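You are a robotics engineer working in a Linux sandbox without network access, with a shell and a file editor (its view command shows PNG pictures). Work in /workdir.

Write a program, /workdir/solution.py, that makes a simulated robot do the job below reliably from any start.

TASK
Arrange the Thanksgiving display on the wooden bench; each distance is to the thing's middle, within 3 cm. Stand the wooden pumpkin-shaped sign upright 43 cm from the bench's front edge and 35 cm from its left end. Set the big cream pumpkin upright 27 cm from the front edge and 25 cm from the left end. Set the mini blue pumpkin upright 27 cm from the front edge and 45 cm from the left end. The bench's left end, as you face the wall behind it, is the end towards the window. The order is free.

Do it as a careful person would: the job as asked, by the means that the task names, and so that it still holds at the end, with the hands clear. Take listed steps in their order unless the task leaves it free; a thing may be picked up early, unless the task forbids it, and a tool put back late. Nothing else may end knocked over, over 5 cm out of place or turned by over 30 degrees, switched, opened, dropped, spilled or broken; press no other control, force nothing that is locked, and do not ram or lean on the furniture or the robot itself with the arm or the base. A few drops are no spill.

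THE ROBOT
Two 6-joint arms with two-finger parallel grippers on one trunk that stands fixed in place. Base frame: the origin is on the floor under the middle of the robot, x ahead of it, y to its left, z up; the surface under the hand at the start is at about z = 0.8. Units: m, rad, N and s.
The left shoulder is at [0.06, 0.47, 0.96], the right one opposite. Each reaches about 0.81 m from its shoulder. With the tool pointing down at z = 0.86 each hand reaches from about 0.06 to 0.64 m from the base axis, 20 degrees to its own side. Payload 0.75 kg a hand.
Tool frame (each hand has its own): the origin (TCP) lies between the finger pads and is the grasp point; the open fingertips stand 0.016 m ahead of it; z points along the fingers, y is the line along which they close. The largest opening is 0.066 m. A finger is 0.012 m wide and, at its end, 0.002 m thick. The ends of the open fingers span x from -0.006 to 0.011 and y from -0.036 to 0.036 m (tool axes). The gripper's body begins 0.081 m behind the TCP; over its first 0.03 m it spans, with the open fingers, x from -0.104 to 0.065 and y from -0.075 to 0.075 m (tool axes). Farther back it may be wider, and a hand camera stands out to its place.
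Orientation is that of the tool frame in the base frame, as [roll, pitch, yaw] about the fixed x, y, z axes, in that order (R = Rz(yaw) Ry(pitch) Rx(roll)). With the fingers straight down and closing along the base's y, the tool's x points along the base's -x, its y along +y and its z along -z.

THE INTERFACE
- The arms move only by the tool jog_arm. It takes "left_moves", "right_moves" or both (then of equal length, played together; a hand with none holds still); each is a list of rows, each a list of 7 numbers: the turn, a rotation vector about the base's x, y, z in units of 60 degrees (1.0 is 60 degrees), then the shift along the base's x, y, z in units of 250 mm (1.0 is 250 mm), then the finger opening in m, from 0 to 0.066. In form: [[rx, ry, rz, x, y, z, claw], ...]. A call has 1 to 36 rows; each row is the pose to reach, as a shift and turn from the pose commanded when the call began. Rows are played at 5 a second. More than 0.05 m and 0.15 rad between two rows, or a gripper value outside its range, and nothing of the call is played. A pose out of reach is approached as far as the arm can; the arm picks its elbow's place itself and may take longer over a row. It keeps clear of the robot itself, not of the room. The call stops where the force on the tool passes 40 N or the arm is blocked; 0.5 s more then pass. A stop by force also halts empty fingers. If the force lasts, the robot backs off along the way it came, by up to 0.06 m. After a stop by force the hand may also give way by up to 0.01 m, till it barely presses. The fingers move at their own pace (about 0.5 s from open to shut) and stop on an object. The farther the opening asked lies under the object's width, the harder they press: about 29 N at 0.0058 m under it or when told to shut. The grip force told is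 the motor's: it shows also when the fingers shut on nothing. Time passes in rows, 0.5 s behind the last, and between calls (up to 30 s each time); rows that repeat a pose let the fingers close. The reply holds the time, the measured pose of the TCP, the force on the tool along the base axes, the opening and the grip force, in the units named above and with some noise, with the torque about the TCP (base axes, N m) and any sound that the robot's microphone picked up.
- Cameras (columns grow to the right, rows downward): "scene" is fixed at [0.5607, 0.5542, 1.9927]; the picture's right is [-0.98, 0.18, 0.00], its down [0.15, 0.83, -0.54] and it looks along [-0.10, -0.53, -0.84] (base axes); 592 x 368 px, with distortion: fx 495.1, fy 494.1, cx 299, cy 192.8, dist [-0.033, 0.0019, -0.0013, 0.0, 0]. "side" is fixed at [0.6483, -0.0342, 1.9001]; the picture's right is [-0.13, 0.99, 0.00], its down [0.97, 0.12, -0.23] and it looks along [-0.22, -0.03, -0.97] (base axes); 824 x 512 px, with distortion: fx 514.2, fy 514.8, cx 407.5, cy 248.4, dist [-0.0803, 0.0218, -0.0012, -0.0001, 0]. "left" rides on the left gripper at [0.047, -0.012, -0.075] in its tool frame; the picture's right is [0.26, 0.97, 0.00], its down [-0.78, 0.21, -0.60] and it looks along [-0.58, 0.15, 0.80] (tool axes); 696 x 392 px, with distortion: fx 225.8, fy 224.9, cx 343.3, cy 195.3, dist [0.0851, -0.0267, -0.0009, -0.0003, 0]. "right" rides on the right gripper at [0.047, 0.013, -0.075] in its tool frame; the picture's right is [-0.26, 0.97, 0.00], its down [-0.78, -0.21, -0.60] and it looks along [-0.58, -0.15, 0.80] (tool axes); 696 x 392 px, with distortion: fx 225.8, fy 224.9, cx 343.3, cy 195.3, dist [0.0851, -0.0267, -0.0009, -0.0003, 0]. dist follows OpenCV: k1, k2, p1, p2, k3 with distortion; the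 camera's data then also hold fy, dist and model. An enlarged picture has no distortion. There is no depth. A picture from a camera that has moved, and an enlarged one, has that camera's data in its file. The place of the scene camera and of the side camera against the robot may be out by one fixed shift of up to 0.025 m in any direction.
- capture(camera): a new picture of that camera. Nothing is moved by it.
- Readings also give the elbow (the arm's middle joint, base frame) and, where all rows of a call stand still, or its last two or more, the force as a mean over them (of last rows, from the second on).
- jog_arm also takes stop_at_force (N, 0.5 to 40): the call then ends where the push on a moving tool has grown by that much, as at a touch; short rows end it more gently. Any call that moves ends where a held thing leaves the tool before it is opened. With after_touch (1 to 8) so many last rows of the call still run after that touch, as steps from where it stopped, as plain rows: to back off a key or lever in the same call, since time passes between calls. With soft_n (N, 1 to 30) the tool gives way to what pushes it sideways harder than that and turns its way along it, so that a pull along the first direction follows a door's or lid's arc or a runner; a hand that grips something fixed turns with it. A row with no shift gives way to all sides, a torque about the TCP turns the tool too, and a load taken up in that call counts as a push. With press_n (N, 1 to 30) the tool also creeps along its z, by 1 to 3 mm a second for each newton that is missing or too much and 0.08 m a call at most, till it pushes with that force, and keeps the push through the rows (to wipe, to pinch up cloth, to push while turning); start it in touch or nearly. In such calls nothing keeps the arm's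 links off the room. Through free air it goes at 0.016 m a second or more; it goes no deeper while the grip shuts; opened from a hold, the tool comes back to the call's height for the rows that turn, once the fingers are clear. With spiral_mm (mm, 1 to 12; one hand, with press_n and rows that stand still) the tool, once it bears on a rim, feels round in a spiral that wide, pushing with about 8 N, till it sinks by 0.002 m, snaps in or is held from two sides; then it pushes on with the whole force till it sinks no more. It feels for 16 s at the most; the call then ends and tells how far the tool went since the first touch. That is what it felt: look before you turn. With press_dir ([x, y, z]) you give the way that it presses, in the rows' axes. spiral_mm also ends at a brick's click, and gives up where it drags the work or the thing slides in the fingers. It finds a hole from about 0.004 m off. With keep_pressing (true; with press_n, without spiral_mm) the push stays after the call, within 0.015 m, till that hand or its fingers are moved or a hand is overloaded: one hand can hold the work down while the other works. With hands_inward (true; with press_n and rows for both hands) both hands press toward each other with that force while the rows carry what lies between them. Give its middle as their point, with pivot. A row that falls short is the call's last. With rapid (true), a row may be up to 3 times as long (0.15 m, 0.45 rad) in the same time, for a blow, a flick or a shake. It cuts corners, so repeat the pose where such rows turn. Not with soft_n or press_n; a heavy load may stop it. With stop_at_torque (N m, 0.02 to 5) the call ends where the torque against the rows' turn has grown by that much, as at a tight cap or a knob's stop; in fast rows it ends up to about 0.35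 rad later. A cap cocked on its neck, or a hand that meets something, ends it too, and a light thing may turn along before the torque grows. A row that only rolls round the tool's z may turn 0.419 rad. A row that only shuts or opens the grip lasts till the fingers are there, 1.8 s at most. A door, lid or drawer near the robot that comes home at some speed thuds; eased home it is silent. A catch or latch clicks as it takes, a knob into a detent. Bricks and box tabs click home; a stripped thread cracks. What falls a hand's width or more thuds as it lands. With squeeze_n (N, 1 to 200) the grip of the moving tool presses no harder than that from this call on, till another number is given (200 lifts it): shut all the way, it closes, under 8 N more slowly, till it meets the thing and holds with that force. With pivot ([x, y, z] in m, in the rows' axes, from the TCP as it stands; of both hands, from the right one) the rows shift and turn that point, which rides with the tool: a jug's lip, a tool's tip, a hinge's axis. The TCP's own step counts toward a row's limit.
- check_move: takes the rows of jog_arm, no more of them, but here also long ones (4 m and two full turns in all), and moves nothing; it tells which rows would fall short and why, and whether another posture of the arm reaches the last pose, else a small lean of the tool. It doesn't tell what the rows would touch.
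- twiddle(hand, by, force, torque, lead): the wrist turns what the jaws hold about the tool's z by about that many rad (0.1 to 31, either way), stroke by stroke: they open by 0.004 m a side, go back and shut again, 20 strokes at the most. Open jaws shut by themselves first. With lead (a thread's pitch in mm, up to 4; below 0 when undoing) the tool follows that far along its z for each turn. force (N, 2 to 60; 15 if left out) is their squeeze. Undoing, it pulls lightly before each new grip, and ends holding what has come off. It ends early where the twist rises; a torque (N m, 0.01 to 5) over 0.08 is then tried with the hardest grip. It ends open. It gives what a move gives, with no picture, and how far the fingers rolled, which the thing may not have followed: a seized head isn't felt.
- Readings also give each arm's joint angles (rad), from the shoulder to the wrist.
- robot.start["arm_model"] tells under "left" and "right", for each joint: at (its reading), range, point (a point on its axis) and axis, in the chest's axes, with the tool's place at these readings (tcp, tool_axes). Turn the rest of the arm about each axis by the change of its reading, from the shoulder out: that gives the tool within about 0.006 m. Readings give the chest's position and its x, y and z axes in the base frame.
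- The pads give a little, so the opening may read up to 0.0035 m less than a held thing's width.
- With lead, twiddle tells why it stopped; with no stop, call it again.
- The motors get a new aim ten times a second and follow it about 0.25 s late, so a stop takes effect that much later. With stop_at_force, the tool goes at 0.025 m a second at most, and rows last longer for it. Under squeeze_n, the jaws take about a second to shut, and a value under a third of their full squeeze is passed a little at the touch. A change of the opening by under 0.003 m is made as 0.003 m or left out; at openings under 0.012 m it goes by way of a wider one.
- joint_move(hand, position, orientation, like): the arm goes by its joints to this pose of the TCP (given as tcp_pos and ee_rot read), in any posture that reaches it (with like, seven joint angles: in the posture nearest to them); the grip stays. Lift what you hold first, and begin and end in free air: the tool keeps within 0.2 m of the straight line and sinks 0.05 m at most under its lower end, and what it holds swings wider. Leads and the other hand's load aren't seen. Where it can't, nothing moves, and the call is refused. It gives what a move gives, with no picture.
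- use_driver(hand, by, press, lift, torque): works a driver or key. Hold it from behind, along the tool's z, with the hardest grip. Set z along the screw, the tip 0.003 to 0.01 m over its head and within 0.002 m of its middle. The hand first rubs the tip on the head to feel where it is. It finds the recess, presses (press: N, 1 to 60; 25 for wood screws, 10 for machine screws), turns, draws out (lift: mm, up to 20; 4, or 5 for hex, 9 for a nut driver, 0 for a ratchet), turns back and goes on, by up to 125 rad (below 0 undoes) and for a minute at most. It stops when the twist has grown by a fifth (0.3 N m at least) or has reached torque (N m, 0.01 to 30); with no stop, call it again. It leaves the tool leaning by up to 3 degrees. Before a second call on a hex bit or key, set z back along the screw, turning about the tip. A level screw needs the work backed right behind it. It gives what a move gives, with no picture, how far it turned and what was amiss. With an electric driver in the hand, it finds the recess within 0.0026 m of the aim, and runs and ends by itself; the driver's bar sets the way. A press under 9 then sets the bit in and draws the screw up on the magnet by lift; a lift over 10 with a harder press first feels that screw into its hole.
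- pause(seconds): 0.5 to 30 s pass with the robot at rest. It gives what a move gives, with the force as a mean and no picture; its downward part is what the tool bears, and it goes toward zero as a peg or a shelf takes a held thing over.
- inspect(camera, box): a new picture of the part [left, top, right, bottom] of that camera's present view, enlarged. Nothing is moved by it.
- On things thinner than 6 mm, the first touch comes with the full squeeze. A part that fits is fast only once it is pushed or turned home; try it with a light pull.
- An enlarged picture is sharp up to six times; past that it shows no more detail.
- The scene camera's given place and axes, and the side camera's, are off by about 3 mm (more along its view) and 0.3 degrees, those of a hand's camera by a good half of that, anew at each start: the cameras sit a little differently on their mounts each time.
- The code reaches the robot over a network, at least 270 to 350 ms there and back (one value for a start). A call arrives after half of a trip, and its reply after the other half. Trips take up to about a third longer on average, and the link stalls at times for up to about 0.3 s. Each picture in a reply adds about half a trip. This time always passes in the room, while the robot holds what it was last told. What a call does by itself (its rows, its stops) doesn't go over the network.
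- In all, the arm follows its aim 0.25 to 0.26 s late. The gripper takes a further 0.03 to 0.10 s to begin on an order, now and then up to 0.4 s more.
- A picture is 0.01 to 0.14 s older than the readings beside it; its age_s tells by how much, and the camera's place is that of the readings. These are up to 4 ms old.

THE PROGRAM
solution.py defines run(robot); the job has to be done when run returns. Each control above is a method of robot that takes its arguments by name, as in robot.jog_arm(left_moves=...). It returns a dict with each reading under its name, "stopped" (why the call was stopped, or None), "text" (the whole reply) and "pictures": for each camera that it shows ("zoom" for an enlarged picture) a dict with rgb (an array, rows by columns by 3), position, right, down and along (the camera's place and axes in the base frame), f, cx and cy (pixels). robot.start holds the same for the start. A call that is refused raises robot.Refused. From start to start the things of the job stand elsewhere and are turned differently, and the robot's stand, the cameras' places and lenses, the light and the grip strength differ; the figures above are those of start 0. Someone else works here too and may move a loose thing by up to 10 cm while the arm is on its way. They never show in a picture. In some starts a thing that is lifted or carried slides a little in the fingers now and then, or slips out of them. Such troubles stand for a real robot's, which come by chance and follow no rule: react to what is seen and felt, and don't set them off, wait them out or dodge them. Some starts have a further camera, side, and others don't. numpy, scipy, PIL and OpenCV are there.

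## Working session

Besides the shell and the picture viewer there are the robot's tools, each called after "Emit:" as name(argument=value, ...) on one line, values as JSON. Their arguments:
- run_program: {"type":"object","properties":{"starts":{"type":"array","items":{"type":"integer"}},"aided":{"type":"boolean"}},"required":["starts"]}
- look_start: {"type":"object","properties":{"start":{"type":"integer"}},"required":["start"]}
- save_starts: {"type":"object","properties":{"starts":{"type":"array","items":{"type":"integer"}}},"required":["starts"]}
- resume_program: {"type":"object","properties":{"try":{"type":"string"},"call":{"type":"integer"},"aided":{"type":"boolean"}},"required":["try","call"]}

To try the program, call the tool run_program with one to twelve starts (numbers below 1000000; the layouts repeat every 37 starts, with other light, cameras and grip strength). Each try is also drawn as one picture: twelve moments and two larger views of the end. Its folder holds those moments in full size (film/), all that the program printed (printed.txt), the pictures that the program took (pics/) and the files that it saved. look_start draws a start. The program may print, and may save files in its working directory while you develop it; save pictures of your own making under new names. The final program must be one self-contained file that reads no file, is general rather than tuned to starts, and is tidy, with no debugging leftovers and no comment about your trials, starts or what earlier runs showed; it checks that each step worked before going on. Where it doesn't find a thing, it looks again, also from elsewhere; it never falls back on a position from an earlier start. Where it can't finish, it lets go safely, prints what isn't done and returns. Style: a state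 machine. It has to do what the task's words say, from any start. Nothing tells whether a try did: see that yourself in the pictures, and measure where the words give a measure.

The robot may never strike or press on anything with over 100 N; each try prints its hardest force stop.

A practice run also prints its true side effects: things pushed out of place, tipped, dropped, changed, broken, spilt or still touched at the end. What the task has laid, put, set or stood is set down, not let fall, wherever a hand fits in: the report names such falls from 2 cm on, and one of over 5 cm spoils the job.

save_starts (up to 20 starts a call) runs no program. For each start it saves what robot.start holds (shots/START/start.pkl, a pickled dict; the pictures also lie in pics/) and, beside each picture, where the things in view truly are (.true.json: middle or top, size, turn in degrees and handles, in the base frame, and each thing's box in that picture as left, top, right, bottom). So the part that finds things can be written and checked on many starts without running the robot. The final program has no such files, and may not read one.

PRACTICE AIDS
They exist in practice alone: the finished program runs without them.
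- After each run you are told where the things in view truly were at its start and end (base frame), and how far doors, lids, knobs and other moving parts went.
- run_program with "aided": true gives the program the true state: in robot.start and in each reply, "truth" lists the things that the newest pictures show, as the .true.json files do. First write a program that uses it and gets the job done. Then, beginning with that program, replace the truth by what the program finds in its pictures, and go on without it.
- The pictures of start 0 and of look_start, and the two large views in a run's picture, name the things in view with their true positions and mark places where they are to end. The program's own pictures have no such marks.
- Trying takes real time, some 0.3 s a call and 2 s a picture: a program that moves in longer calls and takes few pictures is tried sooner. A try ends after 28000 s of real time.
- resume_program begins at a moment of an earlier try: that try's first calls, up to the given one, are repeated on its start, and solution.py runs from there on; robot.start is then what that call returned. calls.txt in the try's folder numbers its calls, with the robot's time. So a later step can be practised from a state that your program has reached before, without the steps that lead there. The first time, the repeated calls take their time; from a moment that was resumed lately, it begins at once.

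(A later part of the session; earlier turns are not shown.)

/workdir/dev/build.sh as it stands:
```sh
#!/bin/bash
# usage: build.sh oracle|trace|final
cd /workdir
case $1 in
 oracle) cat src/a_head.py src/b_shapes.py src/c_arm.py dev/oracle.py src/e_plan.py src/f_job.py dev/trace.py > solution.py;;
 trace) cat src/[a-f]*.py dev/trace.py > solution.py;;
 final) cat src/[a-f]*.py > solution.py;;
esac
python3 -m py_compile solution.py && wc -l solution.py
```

```bash
cd /workdir; dev/build.sh final; md5sum solution.py /tmp/v3.py; awk 'length>120' solution.py | wc -l; python3 -m pyflakes solution.py 2>&1 | head; sed -n 1,520p solution.py
```

```text
1505 solution.py
3b273ae0dfad238655b472b11ecca0f6  solution.py
3b273ae0dfad238655b472b11ecca0f6  /tmp/v3.py
0
python3.13: No module named pyflakes
"""Arranges the Thanksgiving display: a wooden sign and two pumpkins on the bench.

The bench's edges and the three things are found by fitting their outlines in the
pictures. Each thing is then picked up under the hand camera's guidance, carried low
over the bench, set down by feel and measured again. A thing that one arm cannot bring
all the way is set down in between for the other arm. `Job` is the state machine.
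"""
from dataclasses import dataclass, field, replace
from operator import itemgetter

import cv2
import numpy as np
from scipy.spatial.transform import Rotation, Slerp

# Where each thing's middle belongs: metres from the bench's front edge and its left end.
PLACES = {
    "cream pumpkin": (0.27, 0.25),
    "wooden sign": (0.43, 0.35),
    "mini pumpkin": (0.27, 0.45),
}
TOLERANCE = 0.03
TOP = 0.8  # height of the bench top
CLEAR_HEIGHT = 1.1  # a hand this high passes over everything in the working area
OPEN = 0.066  # largest opening of the fingers
UP = np.array([0.0, 0.0, 1.0])


# ---------------------------------------------------------------------------- geometry

def unit(v):
    return v / np.maximum(np.linalg.norm(v, axis=-1, keepdims=True), 1e-12)


def wrap(angle):
    return (angle + np.pi) % (2 * np.pi) - np.pi


def ramp(value, low, high):
    return np.clip((value - low) / (high - low), 0, 1)


def turned(vector):
    return Rotation.from_rotvec(vector).as_matrix()


def aimed(azimuth, dip):
    """Axes whose x points to the azimuth and dips below level, and whose y stays level."""
    a, d = np.broadcast_arrays(azimuth, dip)
    x = np.stack([np.cos(a) * np.cos(d), np.sin(a) * np.cos(d), -np.sin(d)], -1)
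    y = np.stack([-np.sin(a), np.cos(a), 0 * a], -1)
    return np.stack([x, y, np.cross(x, y)], -1)


def grid(*axes):
    return np.stack(np.meshgrid(*axes, indexing="ij"), -1).reshape(-1, len(axes))


@dataclass
class Pose:
    """A place and its axes (as columns); both may carry leading batch dimensions."""
    place: np.ndarray
    axes: np.ndarray

    @staticmethod
    def standing(x, y, yaw):
        x, y, yaw = np.broadcast_arrays(x, y, yaw)
        return Pose(np.stack([x, y, np.full(x.shape, TOP)], -1), aimed(yaw, 0.0))

    @staticmethod
    def pointing(place, azimuth, pitch):
        """A tool pose with the fingers pitched down from level and closing level."""
        axes = aimed(np.radians(azimuth), np.radians(pitch + 90))
        return Pose(place + 0 * axes[..., 0], axes)

    def __getitem__(self, index):
        return Pose(self.place[index], self.axes[index])

    def __matmul__(self, other):
        return Pose(self.place + (self.axes @ other.place[..., None])[..., 0], self.axes @ other.axes)

    def inverse(self):
        axes = np.swapaxes(self.axes, -1, -2)
        return Pose(-(axes @ self.place[..., None])[..., 0], axes)

    def outer(self, points):
        return self.place[..., None, :] + points @ np.swapaxes(self.axes, -1, -2)

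    def inner(self, points):
        return (points - self.place) @ self.axes

    def shifted(self, shift):
        return Pose(self.place + shift, self.axes)

    def backed(self, distance):
        return self.shifted(-distance * self.axes[..., 2])

    def upright(self):
        """Standing on the bench, at the same spot and with the same heading."""
        return Pose.standing(self.place[0], self.place[1], self.yaw)

    def towards(self, other, count):
        """Evenly spaced poses from this one to the other."""
        t = np.linspace(0, 1, count)
        ends = Rotation.from_matrix(np.array([self.axes, other.axes]))
        return Pose(self.place + t[:, None] * (other.place - self.place), Slerp([0, 1], ends)(t).as_matrix())

    @property
    def yaw(self):
        return np.arctan2(self.axes[..., 1, 0], self.axes[..., 0, 0])

    @property
    def tilt(self):
        return np.arccos(np.clip(self.axes[..., 2, 2], -1, 1))


def tube(nodes):
    """Points on circles around a chain of (x, y, z, radius) nodes."""
    nodes = np.array(nodes)
    along = unit(np.gradient(nodes[:, :3], axis=0))
    first = unit(np.cross(along, [0.1, 1.0, 0.0]))
    second = np.cross(along, first)
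    angle = np.linspace(0, 2 * np.pi, 24, endpoint=False)[:, None, None]
    return (nodes[:, :3] + nodes[:, 3:] * (np.cos(angle) * first + np.sin(angle) * second)).reshape(-1, 3)


def respaced(nodes, first, count):
    """So many nodes along a chain, from a fractional index to its end."""
    where = np.linspace(first, len(nodes) - 1, count)
    return np.stack([np.interp(where, np.arange(len(nodes)), column) for column in nodes.T], -1)


def distance_to_balls(points, balls):
    return (np.linalg.norm(points[..., None, :] - balls[:, :3], axis=-1) - balls[:, 3]).min(-1)


def rounded_box(a, b, radius):
    """Signed distance to a rounded rectangle, given the excess over its core on both axes."""
    return np.hypot(np.maximum(a, 0), np.maximum(b, 0)) + np.minimum(np.maximum(a, b), 0) - radius


# ------------------------------------------------------------------------------ shapes
# Each shape has its origin under its middle. Its contours name the picture channel that
# is higher inside of them than outside.

@dataclass
class Grips:
    """The ways to take a thing, in its own axes, and how the fingers work on it."""
    tools: Pose
    costs: np.ndarray
    wide: float  # opening on the way in
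    tight: float  # opening asked for when holding
    held: tuple  # range of openings that show it is between the fingers


class Pumpkin:
    """A ring of lobes with a stem that leans or curls towards x."""
    shows_heading = False
    least_colouring = 0.0
    leg = 0.06  # it is measured again each time that it has been carried this far

    def __init__(self, ring, lobe, half, stem, colour, mass):
        self.ring, self.lobe, self.half, self.colour, self.mass = ring, lobe, half, colour, mass
        self.stem = np.array(stem)
        self.middle = np.array([0.0, 0.0, half])
        self.mark, self.mark_radius = self.middle, (ring + lobe + half) / 2
        up, around = grid(np.radians(np.arange(-90, 91, 10)), np.radians(np.arange(0, 360, 8))).T
        radius = ring + lobe * np.cos(up)
        body = np.c_[radius * np.cos(around), radius * np.sin(around), half * (1 + np.sin(up))]
        self.skin = body[::11]
        self.body, self.extent = body, 1.5 * (ring + lobe)
        self.by_stem = self.curled = 2 * (ring + lobe) > OPEN
        self.heading_doubt = 2 * self.by_stem
        self.grips = self.stem_grips() if self.by_stem else self.body_grips()

    def body_grips(self):
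        azimuth, pitch = grid(np.arange(0, 360, 10), np.arange(45, 91, 9)).T
        tools = Pose.pointing(self.middle + 0.004 * UP, azimuth, pitch)
        return Grips(tools, ((pitch - 72) / 25) ** 2, OPEN, 0.04, (0.046, 0.063))

    def stem_grips(self):
        """The fingers close across the stem's curl, above its tapered foot."""
        side, skew, pitch = grid([0, 180], np.arange(-30, 31, 10), np.arange(45, 91, 9)).T
        tools = Pose.pointing(np.array([0.0075, 0.0, 0.099]), side + skew, pitch).backed(0.006)
        costs = ((pitch - 66) / 25) ** 2 + (skew / 22) ** 2 + 0.4 * (side == 0)
        return Grips(tools, costs, 0.044, 0.0, (0.004, 0.024))

    def body_distance(self, points):
        core = self.ring + self.lobe - self.half
        return rounded_box(np.hypot(points[..., 0], points[..., 1]) - core,
                           np.abs(points[..., 2] - self.half), self.half)

    def distance(self, points):
        return np.minimum(self.body_distance(points), distance_to_balls(points, self.stem))

    def headings(self, last):
        """Headings worth trying, given the last known pose, if any."""
        return [last.yaw if last else 0.0]

    def contours(self, view, pose, reach):
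        """The outlines to look for, as (points, outward picture directions, channel)."""
        found = [(*contour(view, pose, self.body, 60), self.colour + " edge")]
        if self.by_stem and view.scale(pose.place) > 1000 and reach < 0.005:
            points, outward = flanks(view, pose, self.stem, 16)
            front = unhidden(view, pose.outer(points), [(self.body_distance, pose)], 0)
            found.append((points[front], outward[front], "dark edge"))
        return found


class Sign:
    """A pumpkin-shaped slab along x, with a twine stem and a spray of leaves on its -y face."""
    colour, by_stem, curled, shows_heading = "twine", True, False, True
    extent, heading_doubt, mass = 0.17, 1, 0.55
    least_colouring = 0.25  # only its stem in the air shows that it is standing
    leg = 0.022  # if it slides onto the bench, it is not dragged far enough to topple
    half_thickness = 0.019
    rim = np.array([(0.05, 0.2), (0.07, 0.198), (0.09, 0.192), (0.11, 0.18), (0.127, 0.16), (0.137, 0.135),
                    (0.14, 0.1), (0.139, 0.07), (0.134, 0.045), (0.123, 0.025), (0.11, 0.012), (0.095, 0.003),
                    (0.08, 0.0)])
    stem = np.array([(0.0, 0.0, 0.198, 0.0122), (-0.016, 0.0, 0.239, 0.0122)])
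    spray = np.array([(0.03, -0.033, 0.185, 0.018), (0.06, -0.022, 0.2, 0.014), (0.085, -0.022, 0.2, 0.014)])
    middle = np.array([0.0, -0.012, 0.12])
    mark, mark_radius = stem[:, :3].mean(0), 0.016

    def __init__(self):
        rim = np.vstack([self.rim, self.rim * [-1, 1]])
        faces = [np.insert(rim, 1, side * self.half_thickness, axis=1) for side in (-1, 1)]
        self.skin = np.vstack(faces + [face * [0.5, 1, 1] for face in faces] + [self.spray[:, :3] - [0, 0.012, 0]])
        self.faces, self.twine = faces, tube(self.stem)
        self.grips = self.stem_grips()

    def stem_grips(self):
        """The fingers close square to the leaning stem, so that they do not tip the sign."""
        side, skew, pitch = grid([0, 180], np.arange(-65, 66, 10), np.arange(20, 81, 6)).T
        foot, tip = self.stem[:, :3]
        level = Pose.pointing(foot + 0.6 * (tip - foot), side + skew, pitch)
        z = level.axes[..., 2]
        y = unit(np.cross(tip - foot, z))
        roll = np.arccos(np.clip((y * level.axes[..., 1]).sum(-1), -1, 1))
        tools = Pose(level.place, np.stack([np.cross(y, z), y, z], -1))
        costs = ((pitch - 40) / 25) ** 2 + (roll / 0.4) ** 4
        return Grips(tools[roll < 0.5], costs[roll < 0.5], 0.056, 0.0155, (0.0165, 0.032))

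    def body_distance(self, points):
        profile = rounded_box(np.abs(points[..., 0]) - 0.075, np.abs(points[..., 2] - 0.1) - 0.035, 0.065)
        return rounded_box(profile, np.abs(points[..., 1]) - self.half_thickness, 0)

    def distance(self, points):
        return np.minimum(self.body_distance(points), distance_to_balls(points, np.vstack([self.stem, self.spray])))

    def headings(self, last):
        """Front and back look alike, so a known sign is not taken to be reversed."""
        return last.yaw + np.radians(np.arange(-80, 81, 20)) if last else np.radians(np.arange(0, 360, 20))

    def ornament(self, view, pose):
        """How well the blue leaf shows where it belongs, which tells front from back."""
        return view.blob_scores("blue", pose.outer(self.spray[1:, :3]), 0.012).max()

    def contours(self, view, pose, reach):
        """The outlines to look for, as (points, outward picture directions, channel)."""
        facing = unit(pose.inner(view.camera.place - 0.1 * UP))[1]
        found = [(*contour(view, pose, self.twine, 40), "twine edge")]
        slab = [(*contour(view, pose, np.vstack(self.faces), 90), "any edge")]
        if abs(facing) > 0.4:
            slab.append((*contour(view, pose, self.faces[int(facing > 0)], 70), "dark edge"))
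        for points, outward, channel in slab:
            bare = distance_to_balls(points, np.vstack([self.stem, self.spray])) > 0.012
            if abs(facing) < min(0.4, 0.08 + 15 * reach):  # seen this flat, the near face's edges are unclear
                bare &= np.sign(facing) * points[:, 1] < 0.9 * self.half_thickness
            found.append((points[bare], outward[bare], channel))
        return found


SHAPES = {
    "cream pumpkin": Pumpkin(0.025, 0.0365, 0.043, colour="cream", mass=0.28, stem=[
        (0.0, 0.0, 0.079, 0.0095), (0.005, 0.0, 0.096, 0.006), (0.014, -0.001, 0.104, 0.0043),
        (0.025, -0.001, 0.107, 0.0035), (0.033, 0.001, 0.102, 0.0027)]),
    "wooden sign": Sign(),
    "mini pumpkin": Pumpkin(0.011, 0.0175, 0.0235, colour="blue", mass=0.05, stem=[
        (0.0, 0.0, 0.043, 0.005), (0.004, 0.0, 0.057, 0.0035)]),
}


@dataclass
class Thing:
    name: str
    shape: object
    pose: Pose = None  # where it was last seen standing
    seen: bool = False
    goal: np.ndarray = None
    plans: list = field(default_factory=list)  # all that were begun for it
    curl_votes: list = field(default_factory=list)  # from each view of its stem since it was last gripped

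    @property
    def miss(self):
        """How far its middle is from where it belongs."""
        return np.linalg.norm(self.pose.outer(self.shape.middle[None])[0, :2] - self.goal[:2])

    def at_goal(self, yaw):
        centred = Pose.standing(self.goal[0], self.goal[1], yaw)
        return centred.shifted(-centred.axes @ (self.shape.middle * [1, 1, 0]))


# -------------------------------------------------------------------------------- arms

class Link:
    """The robot together with its latest readings."""

    def __init__(self, robot):
        self.robot = robot
        self.reading = robot.start

    def jog(self, side, rows):
        """Plays the rows; false if they were refused."""
        try:
            self.reading = self.robot.jog_arm(**{side + "_moves": rows.tolist()})
        except self.robot.Refused:
            return False
        return True

    def picture(self, camera):
        return self.robot.capture(camera=camera)["pictures"][camera]

    def enlargement(self, camera, box):
        """The enlarged picture, or None if it was refused."""
        try:
            return self.robot.inspect(camera=camera, box=[int(value) for value in box])["pictures"]["zoom"]
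        except self.robot.Refused:
            return None


# Balls (x, y, z, radius) that fill the gripper's body and its camera, in the tool's axes.
GRIPPER = np.array([(0.0, -0.05, -0.105, 0.03), (0.0, 0.0, -0.105, 0.03), (0.0, 0.05, -0.105, 0.03),
                    (-0.04, 0.0, -0.11, 0.03), (-0.078, 0.0, -0.108, 0.036), (0.05, 0.0, -0.085, 0.02),
                    (0.0, 0.0, -0.15, 0.045), (0.0, 0.0, -0.2, 0.045)])


def hand_balls(opening):
    """Balls that fill the fingers and the gripper."""
    finger = [(0.002, 0.002, 0.011, 0.006), (0.002, 0.005, -0.002, 0.009), (0.001, 0.01, -0.02, 0.014),
              (0.002, 0.017, -0.045, 0.021), (0.002, 0.02, -0.07, 0.024)]
    return np.vstack([[(x, side * (opening / 2 + y), z, r) for x, y, z, r in finger for side in (-1, 1)], GRIPPER])


class Arm:
    """One arm. Its joints sag and stick, so every aim leads the wanted joint angles.

    Angles here are geometric: azimuth, upper arm dip, elbow bend, then roll, pitch, roll.
    """
    UPPER, FORE, HAND = 0.306, 0.3, 0.2
    FRICTION = np.array([0.003, 0.0185, 0.007, 0.0033, 0.0037, 0.0035])  # lag of each joint, rad
    SAG = 0.04  # rad at the shoulder for each metre of reach
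    LOAD_SAG, LOAD_FRICTION = 0.055, 0.7  # sag, and share of friction, that each kilogram adds
    TO_WRIST = np.array([[0.0, 0.0, -1.0], [0.0, 1.0, 0.0], [1.0, 0.0, 0.0]])

    def __init__(self, link, side):
        self.link, self.side = link, side
        self.outward = 1 if side == "left" else -1
        self.shoulder = np.array(link.reading["chest position"]) + [0.06, 0.47 * self.outward, 0.0]
        self.rest = Pose.pointing(np.array([0.3, 0.56 * self.outward, CLEAR_HEIGHT]), 0, 90)
        self.claw = OPEN
        self.load = 0.0  # kg in the hand
        self.sag = self.SAG  # the sag that the present aim allows for

    @property
    def tool(self):
        reading = self.link.reading
        return Pose(np.array(reading[self.side + "_tcp_pos"]),
                    Rotation.from_euler("xyz", reading[self.side + "_ee_rot"]).as_matrix())

    @property
    def opening(self):
        return self.link.reading[self.side + "_grip_width"]

    def wrist(self, tool):
        return tool.backed(self.HAND).place - self.shoulder

    def span(self, tool):
        return np.linalg.norm(self.wrist(tool), axis=-1)

    def joints(self, tool):
        wrist, span = self.wrist(tool), self.span(tool)
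        upper, fore = self.UPPER, self.FORE
        azimuth = np.arctan2(wrist[..., 1], wrist[..., 0])
        dip = -np.arcsin(wrist[..., 2] / span)
        dip -= np.arccos(np.clip((upper ** 2 + span ** 2 - fore ** 2) / (2 * upper * span), -1, 1))
        bend = np.arccos(np.clip((span ** 2 - upper ** 2 - fore ** 2) / (2 * upper * fore), -1, 1))
        m = np.swapaxes(aimed(azimuth, dip + bend), -1, -2) @ tool.axes @ self.TO_WRIST
        return np.stack([azimuth, dip, bend, np.arctan2(m[..., 1, 0], -m[..., 2, 0]),
                         np.arccos(np.clip(m[..., 0, 0], -1, 1)), np.arctan2(m[..., 0, 1], m[..., 0, 2])], -1)

    def elbow(self, joints):
        return self.shoulder + self.UPPER * aimed(joints[..., 0], joints[..., 1])[..., 0]

    def tool_at(self, joints):
        fore = aimed(joints[..., 0], joints[..., 1] + joints[..., 2])
        hand = fore @ Rotation.from_euler("XYX", joints[..., 3:]).as_matrix()
        return Pose(self.elbow(joints) + self.FORE * fore[..., 0] + self.HAND * hand[..., 0], hand @ self.TO_WRIST.T)

    def strain(self, tool):
        """How awkward the poses are; infinite if out of reach or near a joint's limit."""
        q, span = self.joints(tool), self.span(tool)
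        roll = np.maximum(np.abs(q[..., 3]) + 1.0, np.abs(q[..., 5]))
        fine = (span > 0.22) & (span < 0.585) & (q[..., 1] < -0.18) & (roll < 2.9)
        fine &= (q[..., 4] > 0.2) & (q[..., 4] < 2.12)
        cost = 6 * ramp(span, 0.47, 0.585) ** 4 + 8 * ramp(span, 0.565, 0.585) ** 2 + 0.1 * q[..., 3] ** 2
        cost += 2 * ramp(-q[..., 4], -0.5, -0.2) ** 2 + ramp(q[..., 4], 1.9, 2.12) + ramp(roll, 2.2, 2.9)
        return np.where(fine, cost, np.inf)

    def balls(self, tool, opening=OPEN):
        """Centres and radii of balls that fill the hand and the forearm."""
        hand = hand_balls(opening)
        elbow = self.elbow(self.joints(tool))[..., None, :]
        wrist = tool.backed(self.HAND).place[..., None, :]
        forearm = wrist + np.linspace(0.2, 1, 5)[:, None] * (elbow - wrist)
        return np.concatenate([tool.outer(hand[:, :3]), forearm], -2), np.r_[hand[:, 3], [0.04] * 5]

    def jog(self, rows):
        """True if the rows were played to their end. A stop resets the aim to where the hand is."""
        taken = self.link.jog(self.side, rows)
        if taken and self.link.reading["stopped"]:
            self.sag = 0.0
            return False
        return taken

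    def reach(self, tool):
        return np.linalg.norm((tool.place - self.shoulder)[..., :2], axis=-1)

    def follow(self, path, speed):
        """Moves smoothly along dense poses that begin at the present one; true if it got through."""
        q = np.unwrap(self.joints(path), axis=0)
        turns = Rotation.from_matrix(path.axes[1:] @ np.swapaxes(path.axes[:-1], 1, 2)).magnitude()
        length = max(np.linalg.norm(np.diff(path.place, axis=0), axis=1).sum(), 0.3 * turns.sum())
        t = np.r_[0, np.linspace(0, 1, max(3, int(1.5 * length / (0.2 * speed)) + 2)), 1, 1, 1]
        index = np.round((3 * t ** 2 - 2 * t ** 3) * (len(q) - 1)).astype(int)

        # The first aim is the present one. The last one gives up the lead, so that the joints rest unstrained.
        lead = np.clip(np.gradient(q, axis=0)[index] * len(q) / 0.003, -1, 1)
        lead[[0, -1]] = 0
        sag = np.interp(np.arange(len(t)), [0, 4], [self.sag, self.SAG + self.LOAD_SAG * self.load])
        q = q[index] + self.FRICTION * (1 + self.LOAD_FRICTION * self.load) * lead
        q[:, 1] -= sag * self.reach(path)[index]
        aims = self.tool_at(q)
        for part in np.array_split(np.arange(1, len(t)), len(t) // 36 + 1):
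            origin = aims[part[0] - 1]
            turn = Rotation.from_matrix(aims.axes[part] @ origin.axes.T).as_rotvec() / np.radians(60)
            if not self.jog(np.c_[turn, (aims.place[part] - origin.place) / 0.25, np.full(len(part), self.claw)]):
                return False
            self.sag = sag[-1]
        return True

    def line(self, goal, speed):
        return self.follow(self.tool.towards(goal, 200), speed)

    def join(self, path, speed):
        """Follows a path that begins near the present pose, easing onto it on the way."""
        tool, start = self.tool, path[0]
        fade = np.linspace(1, 0, len(path.place))[:, None] ** 2
        shift, twist = tool.place - start.place, Rotation.from_matrix(tool.axes @ start.axes.T).as_rotvec()
        return self.follow(Pose(path.place + fade * shift, turned(fade * twist) @ path.axes), speed)

    def retreat(self, goal, speed):
        """Goes straight to a goal in the clear, and on again if friction was taken for a collision."""
        return any(self.line(goal, speed) for _ in range(3))

    def settle(self, goal, speed):
        """Goes straight to the goal and takes out what the joints fall short."""
        for _ in range(3):
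            if not self.line(goal, speed):
                return False
            if np.linalg.norm(self.tool.place - goal.place) < 0.0025:
                break
        return True

    def swing(self, goal):
        """Goes to the goal with all joints turning evenly, without dipping on the way."""
        path = self.tool_at(np.linspace(self.joints(self.tool), self.joints(goal), 200))
        height = path.place[:, 2]
        path.place[:, 2] = np.maximum(height, np.linspace(height[0], height[-1], len(height)))
        return self.follow(path, 0.16)

    def above(self, tool):
        """The tool raised clear of everything on the bench, and drawn in to stay within easy reach."""
        tool = tool.shifted(np.maximum(CLEAR_HEIGHT - tool.place[..., 2:], 0) * UP)
        wrist = self.wrist(tool)
        level = wrist * [1, 1, 0]
        excess = np.linalg.norm(level, axis=-1) - np.sqrt(np.maximum(0.53 ** 2 - wrist[..., 2] ** 2, 0))
        return tool.shifted(-np.maximum(excess, 0)[..., None] * unit(level))

    def unload(self, short):
        """Hands the load over to the bench, which has kept the hand this far above its aim."""
        rise = short - (self.sag - self.SAG) * self.reach(self.tool) ** 2
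        self.load, self.sag = 0.0, self.SAG
        return self.jog(np.array([[0, 0, 0, 0, 0, share * rise / 0.25, self.claw] for share in (0.3, 0.7, 1)]))

    def grip(self, claw, seconds=0.8):
        rows = np.zeros((round(5 * seconds) + 3, 7))
        rows[:, 6] = np.r_[np.linspace(self.opening, claw, len(rows) - 2)[1:], claw, claw, claw].clip(0, OPEN)
        self.claw = claw
        return self.jog(rows)


# ---------------------------------------------------------------------------- pictures

TRUST = 0.1  # neighbouring outline points err alike, so each counts for only this much


class Unknown:
    """A pose that may be off by a shift (m) and by a turn (degrees) about a pivot."""

    def __init__(self, pose, shift, turn, pivot=None):
        self.prior = Pose(pose.place, Rotation.from_matrix(pose.axes).as_matrix())  # without rounding errors
        self.pivot = pose.place if pivot is None else pivot
        self.sigma = np.r_[np.ones(3) * shift, np.ones(3) * np.radians(turn)] + 1e-7
        self.error = np.zeros(6)

    @staticmethod
    def standing(pose, shift=0.1, turn=30):
        return Unknown(pose, [shift, shift, 0], [0, 0, turn])

    def shared_with(self, pose, pivot):
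```

```bash
cd /workdir; sed -n 520,1010p solution.py
```

```text
    def shared_with(self, pose, pivot):
        """Another pose that is off by the very same error."""
        twin = Unknown(pose, 0, 0, pivot)
        twin.sigma, twin.error = self.sigma, self.error
        return twin

    @property
    def surprise(self):
        return ((self.error / self.sigma) ** 2).sum()

    @property
    def pose(self):
        turn = turned(self.error[3:])
        return Pose(self.pivot + self.error[:3] + turn @ (self.prior.place - self.pivot), turn @ self.prior.axes)


def camera_pose(picture):
    axes = np.array([picture["right"], picture["down"], picture["along"]]).T
    return Pose(np.array(picture["position"]), axes)


class View:
    """A picture, the uncertain pose of its camera, and what hides parts of it."""

    def __init__(self, picture, mount):
        self.mount = mount
        self.focal = np.array([picture["f"], picture.get("fy", picture["f"])])
        self.centre = np.array([picture["cx"], picture["cy"]])
        self.distortion = np.array(picture.get("dist", np.zeros(5)))
        red, green, blue = cv2.split(np.log(cv2.GaussianBlur(picture["rgb"].astype(np.float32), (0, 0), 0.8) + 4))
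        self.colour = np.dstack([red - green, green - blue, (red + green + blue) / 3])
        self.size = np.array(red.shape[::-1])
        self.free = np.ones(red.shape, np.uint8)
        self.channels = {}

    @property
    def camera(self):
        return self.mount.pose

    def pixels(self, local):
        """Projects points that are given in the camera's axes."""
        flat = local[..., :2] / np.maximum(local[..., 2:], 1e-3)
        k1, k2, p1, p2, _ = self.distortion
        square = np.minimum((flat ** 2).sum(-1, keepdims=True), 3.2)
        bent = flat * (1 + k1 * square + k2 * square ** 2 + 2 * flat.clip(-2, 2) @ [[p2], [p1]]) + square * [p2, p1]
        return (self.centre + self.focal * bent).clip(-9000, 9000)

    def project(self, points):
        return self.pixels(self.camera.inner(points))

    def scale(self, points):
        """Pixels for each metre at these points."""
        return self.focal[0] / np.maximum(self.camera.inner(points)[..., 2], 0.02)

    def sample(self, image, pixels):
        flat = pixels.reshape(-1, pixels.shape[-2], 2).astype(np.float32)
        return cv2.remap(image, flat, None, cv2.INTER_LINEAR).reshape(pixels.shape[:-1] + image.shape[2:])

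    def shows(self, pixels):
        return (self.sample(self.free, pixels) > 0) & ((pixels > 1) & (pixels < self.size - 2)).all(-1)

    def hide_arm(self, arm):
        centres, radii = arm.balls(arm.tool, arm.opening)
        upper = np.linspace(centres[-1], arm.shoulder, 8)
        centres, radii = np.vstack([centres, upper]), np.r_[radii, [0.04] * 8]
        for pixel, radius in zip(self.project(centres), (radii + 0.015) * self.scale(centres)):
            cv2.circle(self.free, tuple(int(p) for p in pixel), int(radius), 0, -1)

    def hide_fingers(self, camera, opening):
        """Hides the fingers from the camera that has this pose in the tool's axes."""
        sections = [(0.016, -0.006, 0.009, 0.004), (-0.02, -0.012, 0.014, 0.02), (-0.045, -0.018, 0.024, 0.035),
                    (-0.064, -0.02, 0.026, 0.04)]
        for side in (-1, 1):
            corners = np.array([(x, side * (opening / 2 + y), z) for z, low, high, thick in sections
                                for x in (low, high) for y in (-0.0005, thick)])
            edges = np.linspace(corners[:, None], corners[None], 8).reshape(-1, 3)
            cv2.fillConvexPoly(self.free, cv2.convexHull(self.pixels(camera.inner(edges)).astype(np.int32)), 0)
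        self.free = cv2.erode(self.free, np.ones((5, 5), np.uint8))

    def wood_colour(self):
        """The bench's colour in this camera, which all other colours are judged against."""
        pixels = self.project(grid(np.arange(0.24, 0.8, 0.01), np.arange(-1.0, 0.3, 0.01), [TOP]))
        return np.median(self.sample(self.colour, pixels)[self.shows(pixels)], axis=0)

    def develop(self, wood):
        red, green, light = cv2.split((self.colour - wood).astype(np.float32))
        yellow = green - red
        pale = ramp(-red, 0.05, 0.12) * ramp(red, -0.42, -0.34)
        stroke = cv2.getStructuringElement(cv2.MORPH_ELLIPSE, (int(self.focal[0] / 80) | 1,) * 2)
        plain = cv2.morphologyEx(light, cv2.MORPH_OPEN, stroke)  # without the sign's white lettering
        self.channels = {
            "blue": ramp(-red, 0.33, 0.45) * ramp(yellow, 0.02, 0.1),
            "cream": ramp(yellow, 0.04, 0.1) * pale * ramp(light, -0.7, -0.3),
            "twine": ramp(yellow, 0.08, 0.18) * ramp(red, -0.22, -0.12) * ramp(light, -1.6, -1.1),
            "stalk": ramp(yellow, 0.01, 0.04) * ramp(-light, -0.35, -0.08),
            "wood": ramp(red, -0.26, -0.08) * ramp(light, -1.1, -0.45),
            "blue edge": -2 * red,
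            "cream edge": 2 * (yellow - red) + 0.7 * light,
            "twine edge": 4 * yellow,
            "dark edge": -1.5 * plain,
            "any edge": 2 * plain,
        }

    def blob_scores(self, channel, centres, radius):
        """How well a ball of that colour and size fits at each of the centres."""
        pixels, size = self.project(centres), radius * self.scale(centres)
        sums = cv2.integral(np.dstack([self.channels[channel] * self.free, self.free]).astype(np.float64))

        def boxed(half):
            x0, y0 = np.round(pixels - half[:, None]).clip(0, self.size).astype(int).T
            x1, y1 = np.round(pixels + half[:, None] + 1).clip(0, self.size).astype(int).T
            return (sums[y1, x1] - sums[y0, x1] - sums[y1, x0] + sums[y0, x0]).T

        core, middle, wide = boxed(0.75 * size), boxed(1.15 * size), boxed(1.7 * size)
        ring = wide - middle
        return core[0] / np.maximum(core[1], 0.4 * (1.5 * size) ** 2) - ring[0] / np.maximum(ring[1], size ** 2)


@dataclass
class Outline:
    """Points of a body's outline, each with the plane through the camera in which it was seen."""
    view: View
    body: Unknown
    points: np.ndarray  # in the body's axes
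    planes: np.ndarray  # normals, in the camera's axes
    weights: np.ndarray  # 1 for a clear edge, 0 for none

    def errors(self):
        """Each point's distance from its plane, and the noise to be expected in it."""
        local = self.view.camera.inner(self.body.pose.outer(self.points))
        return (local * self.planes).sum(-1), np.hypot(0.0008, 0.5 * local[:, 2] / self.view.focal[0])

    def support(self):
        errors, noise = self.errors()
        return self.weights / (1 + (errors / (2.5 * noise)) ** 2)


def contour(view, pose, cloud, count):
    """Points spread along the outline of a convex point set, with outward picture directions."""
    local = view.camera.inner(pose.outer(cloud))
    cloud, local = cloud[local[:, 2] > 0.02], local[local[:, 2] > 0.02]
    if len(cloud) < 8:
        return np.zeros((0, 3)), np.zeros((0, 2))
    flat = local[:, :2] / local[:, 2:]
    order = cv2.convexHull((1000 * flat).astype(np.float32), returnPoints=False)[:, 0]
    order = np.r_[order, order[0]]
    steps = np.diff(flat[order], axis=0)
    run = np.r_[0, np.cumsum(np.linalg.norm(steps, axis=1) * local[order[1:], 2])]
    where = np.interp((np.arange(count) + 0.5) / count * run[-1], run, np.arange(len(run)))
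    edge, share = where.astype(int), (where % 1)[:, None]
    return (1 - share) * cloud[order[edge]] + share * cloud[order[edge + 1]], unit(steps[edge, ::-1] * [1, -1])


def flanks(view, pose, nodes, count):
    """Points on both flanks of a bent tube, with outward picture directions."""
    chain = respaced(nodes, 0.3, count)
    sight = unit(chain[:, :3] - pose.inner(view.camera.place))
    across = unit(np.cross(np.gradient(chain[:, :3], axis=0), sight))
    points = np.vstack([chain[:, :3] + side * chain[:, 3:] * across for side in (-1, 1)])
    centres = view.project(pose.outer(np.tile(chain[:, :3], (2, 1))))
    return points, unit(view.project(pose.outer(points)) - centres)


def unhidden(view, points, blockers, margin):
    """Which points have a free line of sight past the blockers, given as (distance function, pose)."""
    rays = unit(view.camera.place - points)
    along = np.minimum(np.arange(0.012, 0.34, 0.016), np.linalg.norm(view.camera.place - points, axis=1)[:, None])
    samples = points[:, None] + along[..., None] * rays[:, None]
    free = np.ones(len(points), bool)
    for distance, pose in blockers:
        free &= distance(pose.inner(samples)).min(-1) > margin
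    return free


def find_edges(view, body, points, outward, channel, reach):
    """Searches across the outline, up to `reach` metres, for the step in the channel."""
    local = view.camera.inner(body.pose.outer(points))
    pixels, scale = view.pixels(local), view.focal[0] / np.maximum(local[:, 2], 0.02)
    pace = np.maximum(0.75, reach * scale / 8)[:, None]
    along = np.linspace(-12, 12, 25) * pace
    spots = pixels[:, None] + along[..., None] * outward[:, None]
    values, shown = view.sample(view.channels[channel], spots), view.shows(spots)
    steps = (values[:, :-4] + values[:, 1:-3] - values[:, 3:-1] - values[:, 4:]) / 2
    steps = (np.abs(steps) if channel == "any edge" else steps) * (shown[:, :-4] & shown[:, 4:])
    nearness = np.exp(-0.5 * (along[:, 2:-2] / np.maximum(1.5, reach * scale)[:, None]) ** 2)
    best = np.argmax((np.minimum(steps, 1) + 0.1 * steps)[:, 1:-1] * nearness[:, 1:-1], axis=1) + 1
    before, peak, after = (steps[np.arange(len(best)), best + k] for k in (-1, 0, 1))
    offset = best - 10 + np.clip((after - before) / np.maximum(2 * (2 * peak - before - after), 1e-6), -1, 1)
    flat = local[:, :2] / local[:, 2:] + offset[:, None] * pace * outward / view.focal
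    planes = unit(np.c_[outward, -(flat * outward).sum(-1)])
    seen = shown[:, 9:16].all(1) & (local[:, 2] > 0.02)
    return Outline(view, body, points[seen], planes[seen], ramp(peak, 0.12, 0.5)[seen])


def adjust(outlines, unknowns):
    """Moves the unknown poses until the outlines fit their pictures, discounting stray points."""
    slots = {id(unknown.error): slice(6 * i, 6 * i + 6) for i, unknown in enumerate(unknowns)}
    sigma = np.concatenate([unknown.sigma for unknown in unknowns])
    for slack in (30, 8, 4, 2.5, 2.5):
        matrix = np.diag(sigma ** -2.0)
        pull = -matrix @ np.concatenate([unknown.error for unknown in unknowns])
        for outline in outlines:
            errors, noise = outline.errors()
            points = outline.body.pose.outer(outline.points)
            normals = outline.planes @ outline.view.camera.axes.T
            slopes = np.zeros((len(points), len(sigma)))
            for unknown, sign in ((outline.body, 1), (outline.view.mount, -1)):
                if id(unknown.error) in slots:
                    levers = points - unknown.pivot - unknown.error[:3]
                    slopes[:, slots[id(unknown.error)]] = sign * np.c_[normals, np.cross(levers, normals)]
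            weights = TRUST * outline.weights / (noise ** 2 + (errors / slack) ** 2)
            matrix += slopes.T @ (weights[:, None] * slopes)
            pull -= slopes.T @ (weights * errors)
        step = sigma * np.linalg.solve(sigma[:, None] * matrix * sigma, sigma * pull)
        for unknown in unknowns:
            unknown.error += step[slots[id(unknown.error)]]


# --------------------------------------------------------------------- fitting outlines

WORK_AREA = grid(np.arange(0.16, 0.8, 0.004), np.arange(-0.72, 0.5, 0.004), [TOP])
ALL_ROUND = np.radians(np.arange(0, 360, 5))
CONVINCING = 0.38  # the least score of a fit that is believed
merit = itemgetter(0)


def trace(views, shape, body, reach, blockers=()):
    """The shape's outlines near where the body's pose puts them."""
    outlines = []
    for view in views:
        for points, outward, channel in shape.contours(view, body.pose, reach):
            free = unhidden(view, body.pose.outer(points), blockers, 0.003)
            if free.any():
                outlines.append(find_edges(view, body, points[free], outward[free], channel, reach))
    return outlines


def support(outlines):
    """The share of the visible outline that lies on edges, lowered if little of it is visible."""
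    shares = np.concatenate([outline.support() for outline in outlines] + [[]])
    return shares.sum() / (len(shares) + 12)


def fit(views, shape, body, blockers=(), mounts=(), reaches=(0.012, 0.006, 0.003)):
    """Draws the body, and the mounts if any, onto the edges in the views; returns the outlines."""
    for reach in reaches:
        outlines = trace(views, shape, body, reach, blockers)
        adjust(outlines, [body, *mounts])
    return outlines


def marked_at(shape, mark, yaw):
    pose = Pose.standing(mark[0], mark[1], yaw)
    return pose.shifted(-pose.axes @ (shape.mark * [1, 1, 0]))


def agree(first, second, distance):
    return np.linalg.norm(first.place - second.place) < distance and abs(wrap(first.yaw - second.yaw)) < 0.5


def curl_scores(view, shape, pose, blockers):
    """For each heading all round, what length of a pumpkin's stem then lies on a stripe of its colour."""
    chain = respaced(shape.stem, 0.6, 16)
    points = Pose.standing(pose.place[0], pose.place[1], ALL_ROUND).outer(chain[:, :3])
    pixels, scale = view.project(points), view.scale(points)[..., None]
    run = np.gradient(pixels, axis=1) / scale
    free = unhidden(view, points.reshape(-1, 3), [(shape.body_distance, pose), *blockers], 0)
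    lengths = np.linalg.norm(run, axis=-1) * free.reshape(len(points), -1) * view.shows(pixels)
    across = unit(run)[..., ::-1] * [1, -1] * (chain[:, 3:] + 0.003)
    shifts = grid(*[np.linspace(-0.004, 0.004, 9)] * 2)[:, None]
    left, middle, right = (view.sample(view.channels["stalk"], pixels + scale * (shifts[:, None] + k * across))
                           for k in (-1, 0, 1))
    stripes = ((middle - 0.4 * (left + right) - 0.4) * lengths).sum(-1)
    return (stripes - 0.6 * np.linalg.norm(shifts, axis=-1)).max(0)


def blobs(view, shape, centres, count):
    """The likeliest of these places for the shape's mark, going by colour and size."""
    scores = view.blob_scores(shape.colour, centres, shape.mark_radius)
    found = []
    while len(found) < count and scores.max() > 0.2:
        found.append(centres[np.argmax(scores)])
        scores[np.linalg.norm(centres - found[-1], axis=1) < 2 * shape.mark_radius] = 0
    return found


def colouring(views, shape, pose):
    """How well the shape's mark shows its colour in the view that shows it best."""
    mark = pose.outer(shape.mark[None])
    return max(0, *(view.blob_scores(shape.colour, mark, shape.mark_radius)[0] for view in views))


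def sight(views, thing, blockers=()):
    """The standing pose that the views bear out best, with its outlines; None if none convinces."""
    shape = thing.shape

    def tried(guess, leeway=0.1, reaches=(0.012, 0.006, 0.003), bonus=0.0):
        body = Unknown.standing(guess, leeway, shape.shows_heading * 500 * leeway)
        outlines = fit(views, shape, body, blockers, reaches=reaches)
        return support(outlines) + 0.2 * colouring(views, shape, body.pose) + bonus, body.pose, outlines

    fits = [] if thing.pose is None else [tried(thing.pose, leeway=0.005, bonus=0.06)]
    if not fits or merit(fits[0]) < 0.6:
        marks = [mark for view in views for mark in blobs(view, shape, WORK_AREA + shape.mark * UP, 4)]
        marks = [a for i, a in enumerate(marks) if all(np.linalg.norm(a - b) > 0.012 for b in marks[:i])]
        rough = [tried(marked_at(shape, mark, yaw), reaches=(0.02, 0.01))
                 for mark in marks for yaw in shape.headings(thing.pose)]
        fits += [tried(pose) for _, pose, _ in sorted(rough, key=merit)[-4:]]
    score, pose, outlines = max(fits, key=merit, default=(0, None, None))
    return outlines if score > CONVINCING and colouring(views, shape, pose) >= shape.least_colouring else None


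class Edge:
    """One edge of the bench top, which runs from the front left corner."""

    def __init__(self, along, inward, length, lowest, highest):
        self.inward = np.array(inward)
        self.points = np.linspace(0.02, length, 80)[:, None] * along
        self.offsets = np.arange(lowest, highest, 0.004)

    def contours(self, view, pose, reach):
        """Nothing where the camera is outside the edge, as it then also sees the bench's side."""
        if pose.inner(view.camera.place) @ (self.inward + 0.05 * UP) < 0:
            return []
        outside, inside = (view.project(pose.outer(self.points + k * self.inward)) for k in (-0.002, 0.002))
        run = unit(np.gradient(inside, axis=0))[:, ::-1] * [1, -1]
        return [(self.points, run * np.sign(((outside - inside) * run).sum(-1, keepdims=True)), "wood")]

    def sight(self, view):
        """Sweeps the edge across the picture for the step from wood to grey; returns its outlines."""
        offset, yaw = grid(self.offsets, np.radians(np.arange(-8, 9))).T
        across = np.abs(self.inward)
        places = np.array([0.2, 0.3, TOP]) * (1 - across) + offset[:, None] * across
        poses = Pose.standing(places[:, 0], places[:, 1], yaw)
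        inside, outside = (view.project(poses.outer(self.points + k * self.inward)) for k in (0.008, -0.008))
        steps = view.sample(view.channels["wood"], inside) - view.sample(view.channels["wood"], outside)
        scores = (steps * view.shows(inside) * view.shows(outside)).sum(1)
        if scores.max() < 8:
            return []
        outlines = fit([view], self, Unknown.standing(poses[np.argmax(scores)]))
        return outlines if support(outlines) > 0.3 else []


FRONT_EDGE = Edge((0, -1, 0), (1.0, 0, 0), 1.0, 0.05, 0.35)
LEFT_EDGE = Edge((1, 0, 0), (0, -1.0, 0), 0.8, 0.15, 0.7)


# -------------------------------------------------------------------------------- eyes

class Eyes:
    """Keeps the poses of the bench and the things up to date, in the frame of the fixed cameras."""

    def __init__(self, link, arms, things):
        self.link, self.arms, self.things = link, arms, things
        pictures = link.reading["pictures"]
        self.mounts = {name: Unknown(camera_pose(pictures[name]), 0.012, 0.3)
                       for name in ("scene", "side") if name in pictures}
        self.wood = {}  # the bench's colour in each camera
        self.views = {}  # the latest view of each fixed camera
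        self.bench = None
        for camera in self.mounts:
            self.fixed_view(camera, pictures[camera])
        for arm in arms:
            self.hand_view(arm)

    def developed(self, camera, view):
        if camera not in self.wood:
            self.wood[camera] = view.wood_colour()
        view.develop(self.wood[camera])
        return view

    def fixed_view(self, camera, picture):
        mount = self.mounts[camera]
        view = View(picture, mount.shared_with(camera_pose(picture), mount.pivot))
        for arm in self.arms:
            view.hide_arm(arm)
        return self.developed(camera, view)

    def fixed_views(self):
        self.views = {camera: self.fixed_view(camera, self.link.picture(camera)) for camera in self.mounts}
        return list(self.views.values())

    def enlarged_views(self, thing):
        middle, views = thing.pose.outer(thing.shape.middle[None]), []
        for camera, view in self.views.items():
            centre, half = view.project(middle), thing.shape.extent * view.scale(middle)
            box = np.vstack([centre - half, centre + half]).clip(0, view.size)
            picture = view.shows(centre).all() and self.link.enlargement(camera, box.ravel())
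            if picture:
                views.append(self.fixed_view(camera, picture))
        return views

    def hand_view(self, arm, hand=None):
        """A view from the hand, whose true pose is the given unknown or else near its reading."""
        picture = self.link.picture(arm.side)
        hand = hand or Unknown(arm.tool, 0.012, 3)
        camera = arm.tool.inverse() @ camera_pose(picture)
        view = View(picture, hand.shared_with(hand.prior @ camera, hand.pivot))
        view.hide_fingers(camera, arm.opening)
        return self.developed(arm.side, view)

    def blockers(self, thing):
        return [(other.shape.distance, other.pose) for other in self.things
                if other is not thing and other.pose is not None]

    def survey(self, hand_views):
        """Fits cameras, bench and things to each other; true if both edges were found."""
        views = self.fixed_views() + hand_views
        sightings = {edge: [edge.sight(view) for view in views] for edge in (FRONT_EDGE, LEFT_EDGE)}
        if not all(any(found) for found in sightings.values()):
            return False
        front, left = (next(filter(None, found))[0].body.pose for found in sightings.values())
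        bodies = dict.fromkeys(sightings, Unknown.standing(Pose.standing(front.place[0], left.place[1], 0.0), turn=3))
        for thing in self.things:
            found = [outlines for outlines in (sight([view], thing) for view in views) if outlines]
            if found:
                pose = max(found, key=support)[0].body.pose
                sightings[thing.shape] = [outlines for outlines in found if agree(outlines[0].body.pose, pose, 0.08)]
                bodies[thing.shape] = Unknown.standing(pose, turn=thing.shape.shows_heading * 30)
        unknowns = list(dict.fromkeys([*bodies.values(), *(view.mount for view in views)]))
        adjust([replace(outline, body=bodies[shape]) for shape, found in sightings.items()
                for outlines in found for outline in outlines], unknowns)
        for reach in (0.006, 0.003):
            outlines = [outline for shape, body in bodies.items() for outline in trace(views, shape, body, reach)]
            adjust(outlines, unknowns)
        self.bench = bodies[FRONT_EDGE].pose
        return True

    def look(self):
        """Finds the things with the fixed cameras; true if one is not where it was."""
        self.fixed_views()
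        return self.locate(self.things)

    def locate(self, things):
        """Finds these things in the latest fixed views; true if one is not where it was."""
        moved = False
        for thing in things:
            outlines = sight(self.views.values(), thing, self.blockers(thing))
            thing.seen = bool(outlines)
            if outlines:
                moved |= thing.pose is None or not agree(outlines[0].body.pose, thing.pose, 0.015)
                thing.pose = outlines[0].body.pose
        return moved

    def look_from(self, arm):
        """Looks with a hand's camera for the things that the fixed cameras miss."""
        view = self.hand_view(arm)
        known = [(edge.sight(view), self.bench) for edge in (FRONT_EDGE, LEFT_EDGE)]
        known += [(sight([view], thing), thing.pose) for thing in self.things if thing.seen]
        adjust([replace(outline, body=Unknown(pose, 0, 0)) for outlines, pose in known for outline in outlines or []
                if abs(wrap(outline.body.pose.yaw - pose.yaw)) < 0.5], [view.mount])
        for thing in self.things:
            outlines = not thing.seen and sight([view], thing, self.blockers(thing))
            if outlines:
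                thing.seen = True
                if thing.pose is None or not agree(outlines[0].body.pose, thing.pose, TOLERANCE):
                    thing.pose = outlines[0].body.pose

    def curl(self, thing, views):
        """The heading of a pumpkin's stem, going by these views and the earlier ones."""
        thing.curl_votes += [curl_scores(view, thing.shape, thing.pose, self.blockers(thing)) for view in views]
        return ALL_ROUND[np.argmax(sum(thing.curl_votes))]

    def study(self, thing):
        """Finds which way the stem points, in enlarged pictures."""
        shape, pose = thing.shape, thing.pose
        views = self.enlarged_views(thing) if shape.by_stem else []
        if shape.curled:
            thing.pose = Pose.standing(pose.place[0], pose.place[1], self.curl(thing, views))
        elif views:
            mark, highest = pose.outer(shape.mark[None])[0], 0.3
            for turn, doubt in ((0, 0), (np.pi, 0.04)):
                body = Unknown.standing(marked_at(shape, mark, pose.yaw + turn))
                score = support(fit(views, shape, body, self.blockers(thing))) - doubt
                score += np.mean([shape.ornament(view, body.pose) for view in views])
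                if score > highest:
                    thing.pose, highest = body.pose, score


class Guide:
    """Follows one thing from the hand's way in until it is let go.

    A hand truly lies a centimetre or two and some degrees from where it reads. That error
    is measured against the thing, and taken out of every pose that the arm is sent to.
    """

    def __init__(self, eyes, arm, thing, grip):
        self.eyes, self.arm, self.thing, self.shape = eyes, arm, thing, thing.shape
        self.grip = self.taken = grip  # the tool's pose in the thing's axes: now, and as it took hold
        self.shift, self.twist = np.zeros(3), np.eye(3)  # the error, in base axes and in tool axes
        self.locked = False
```

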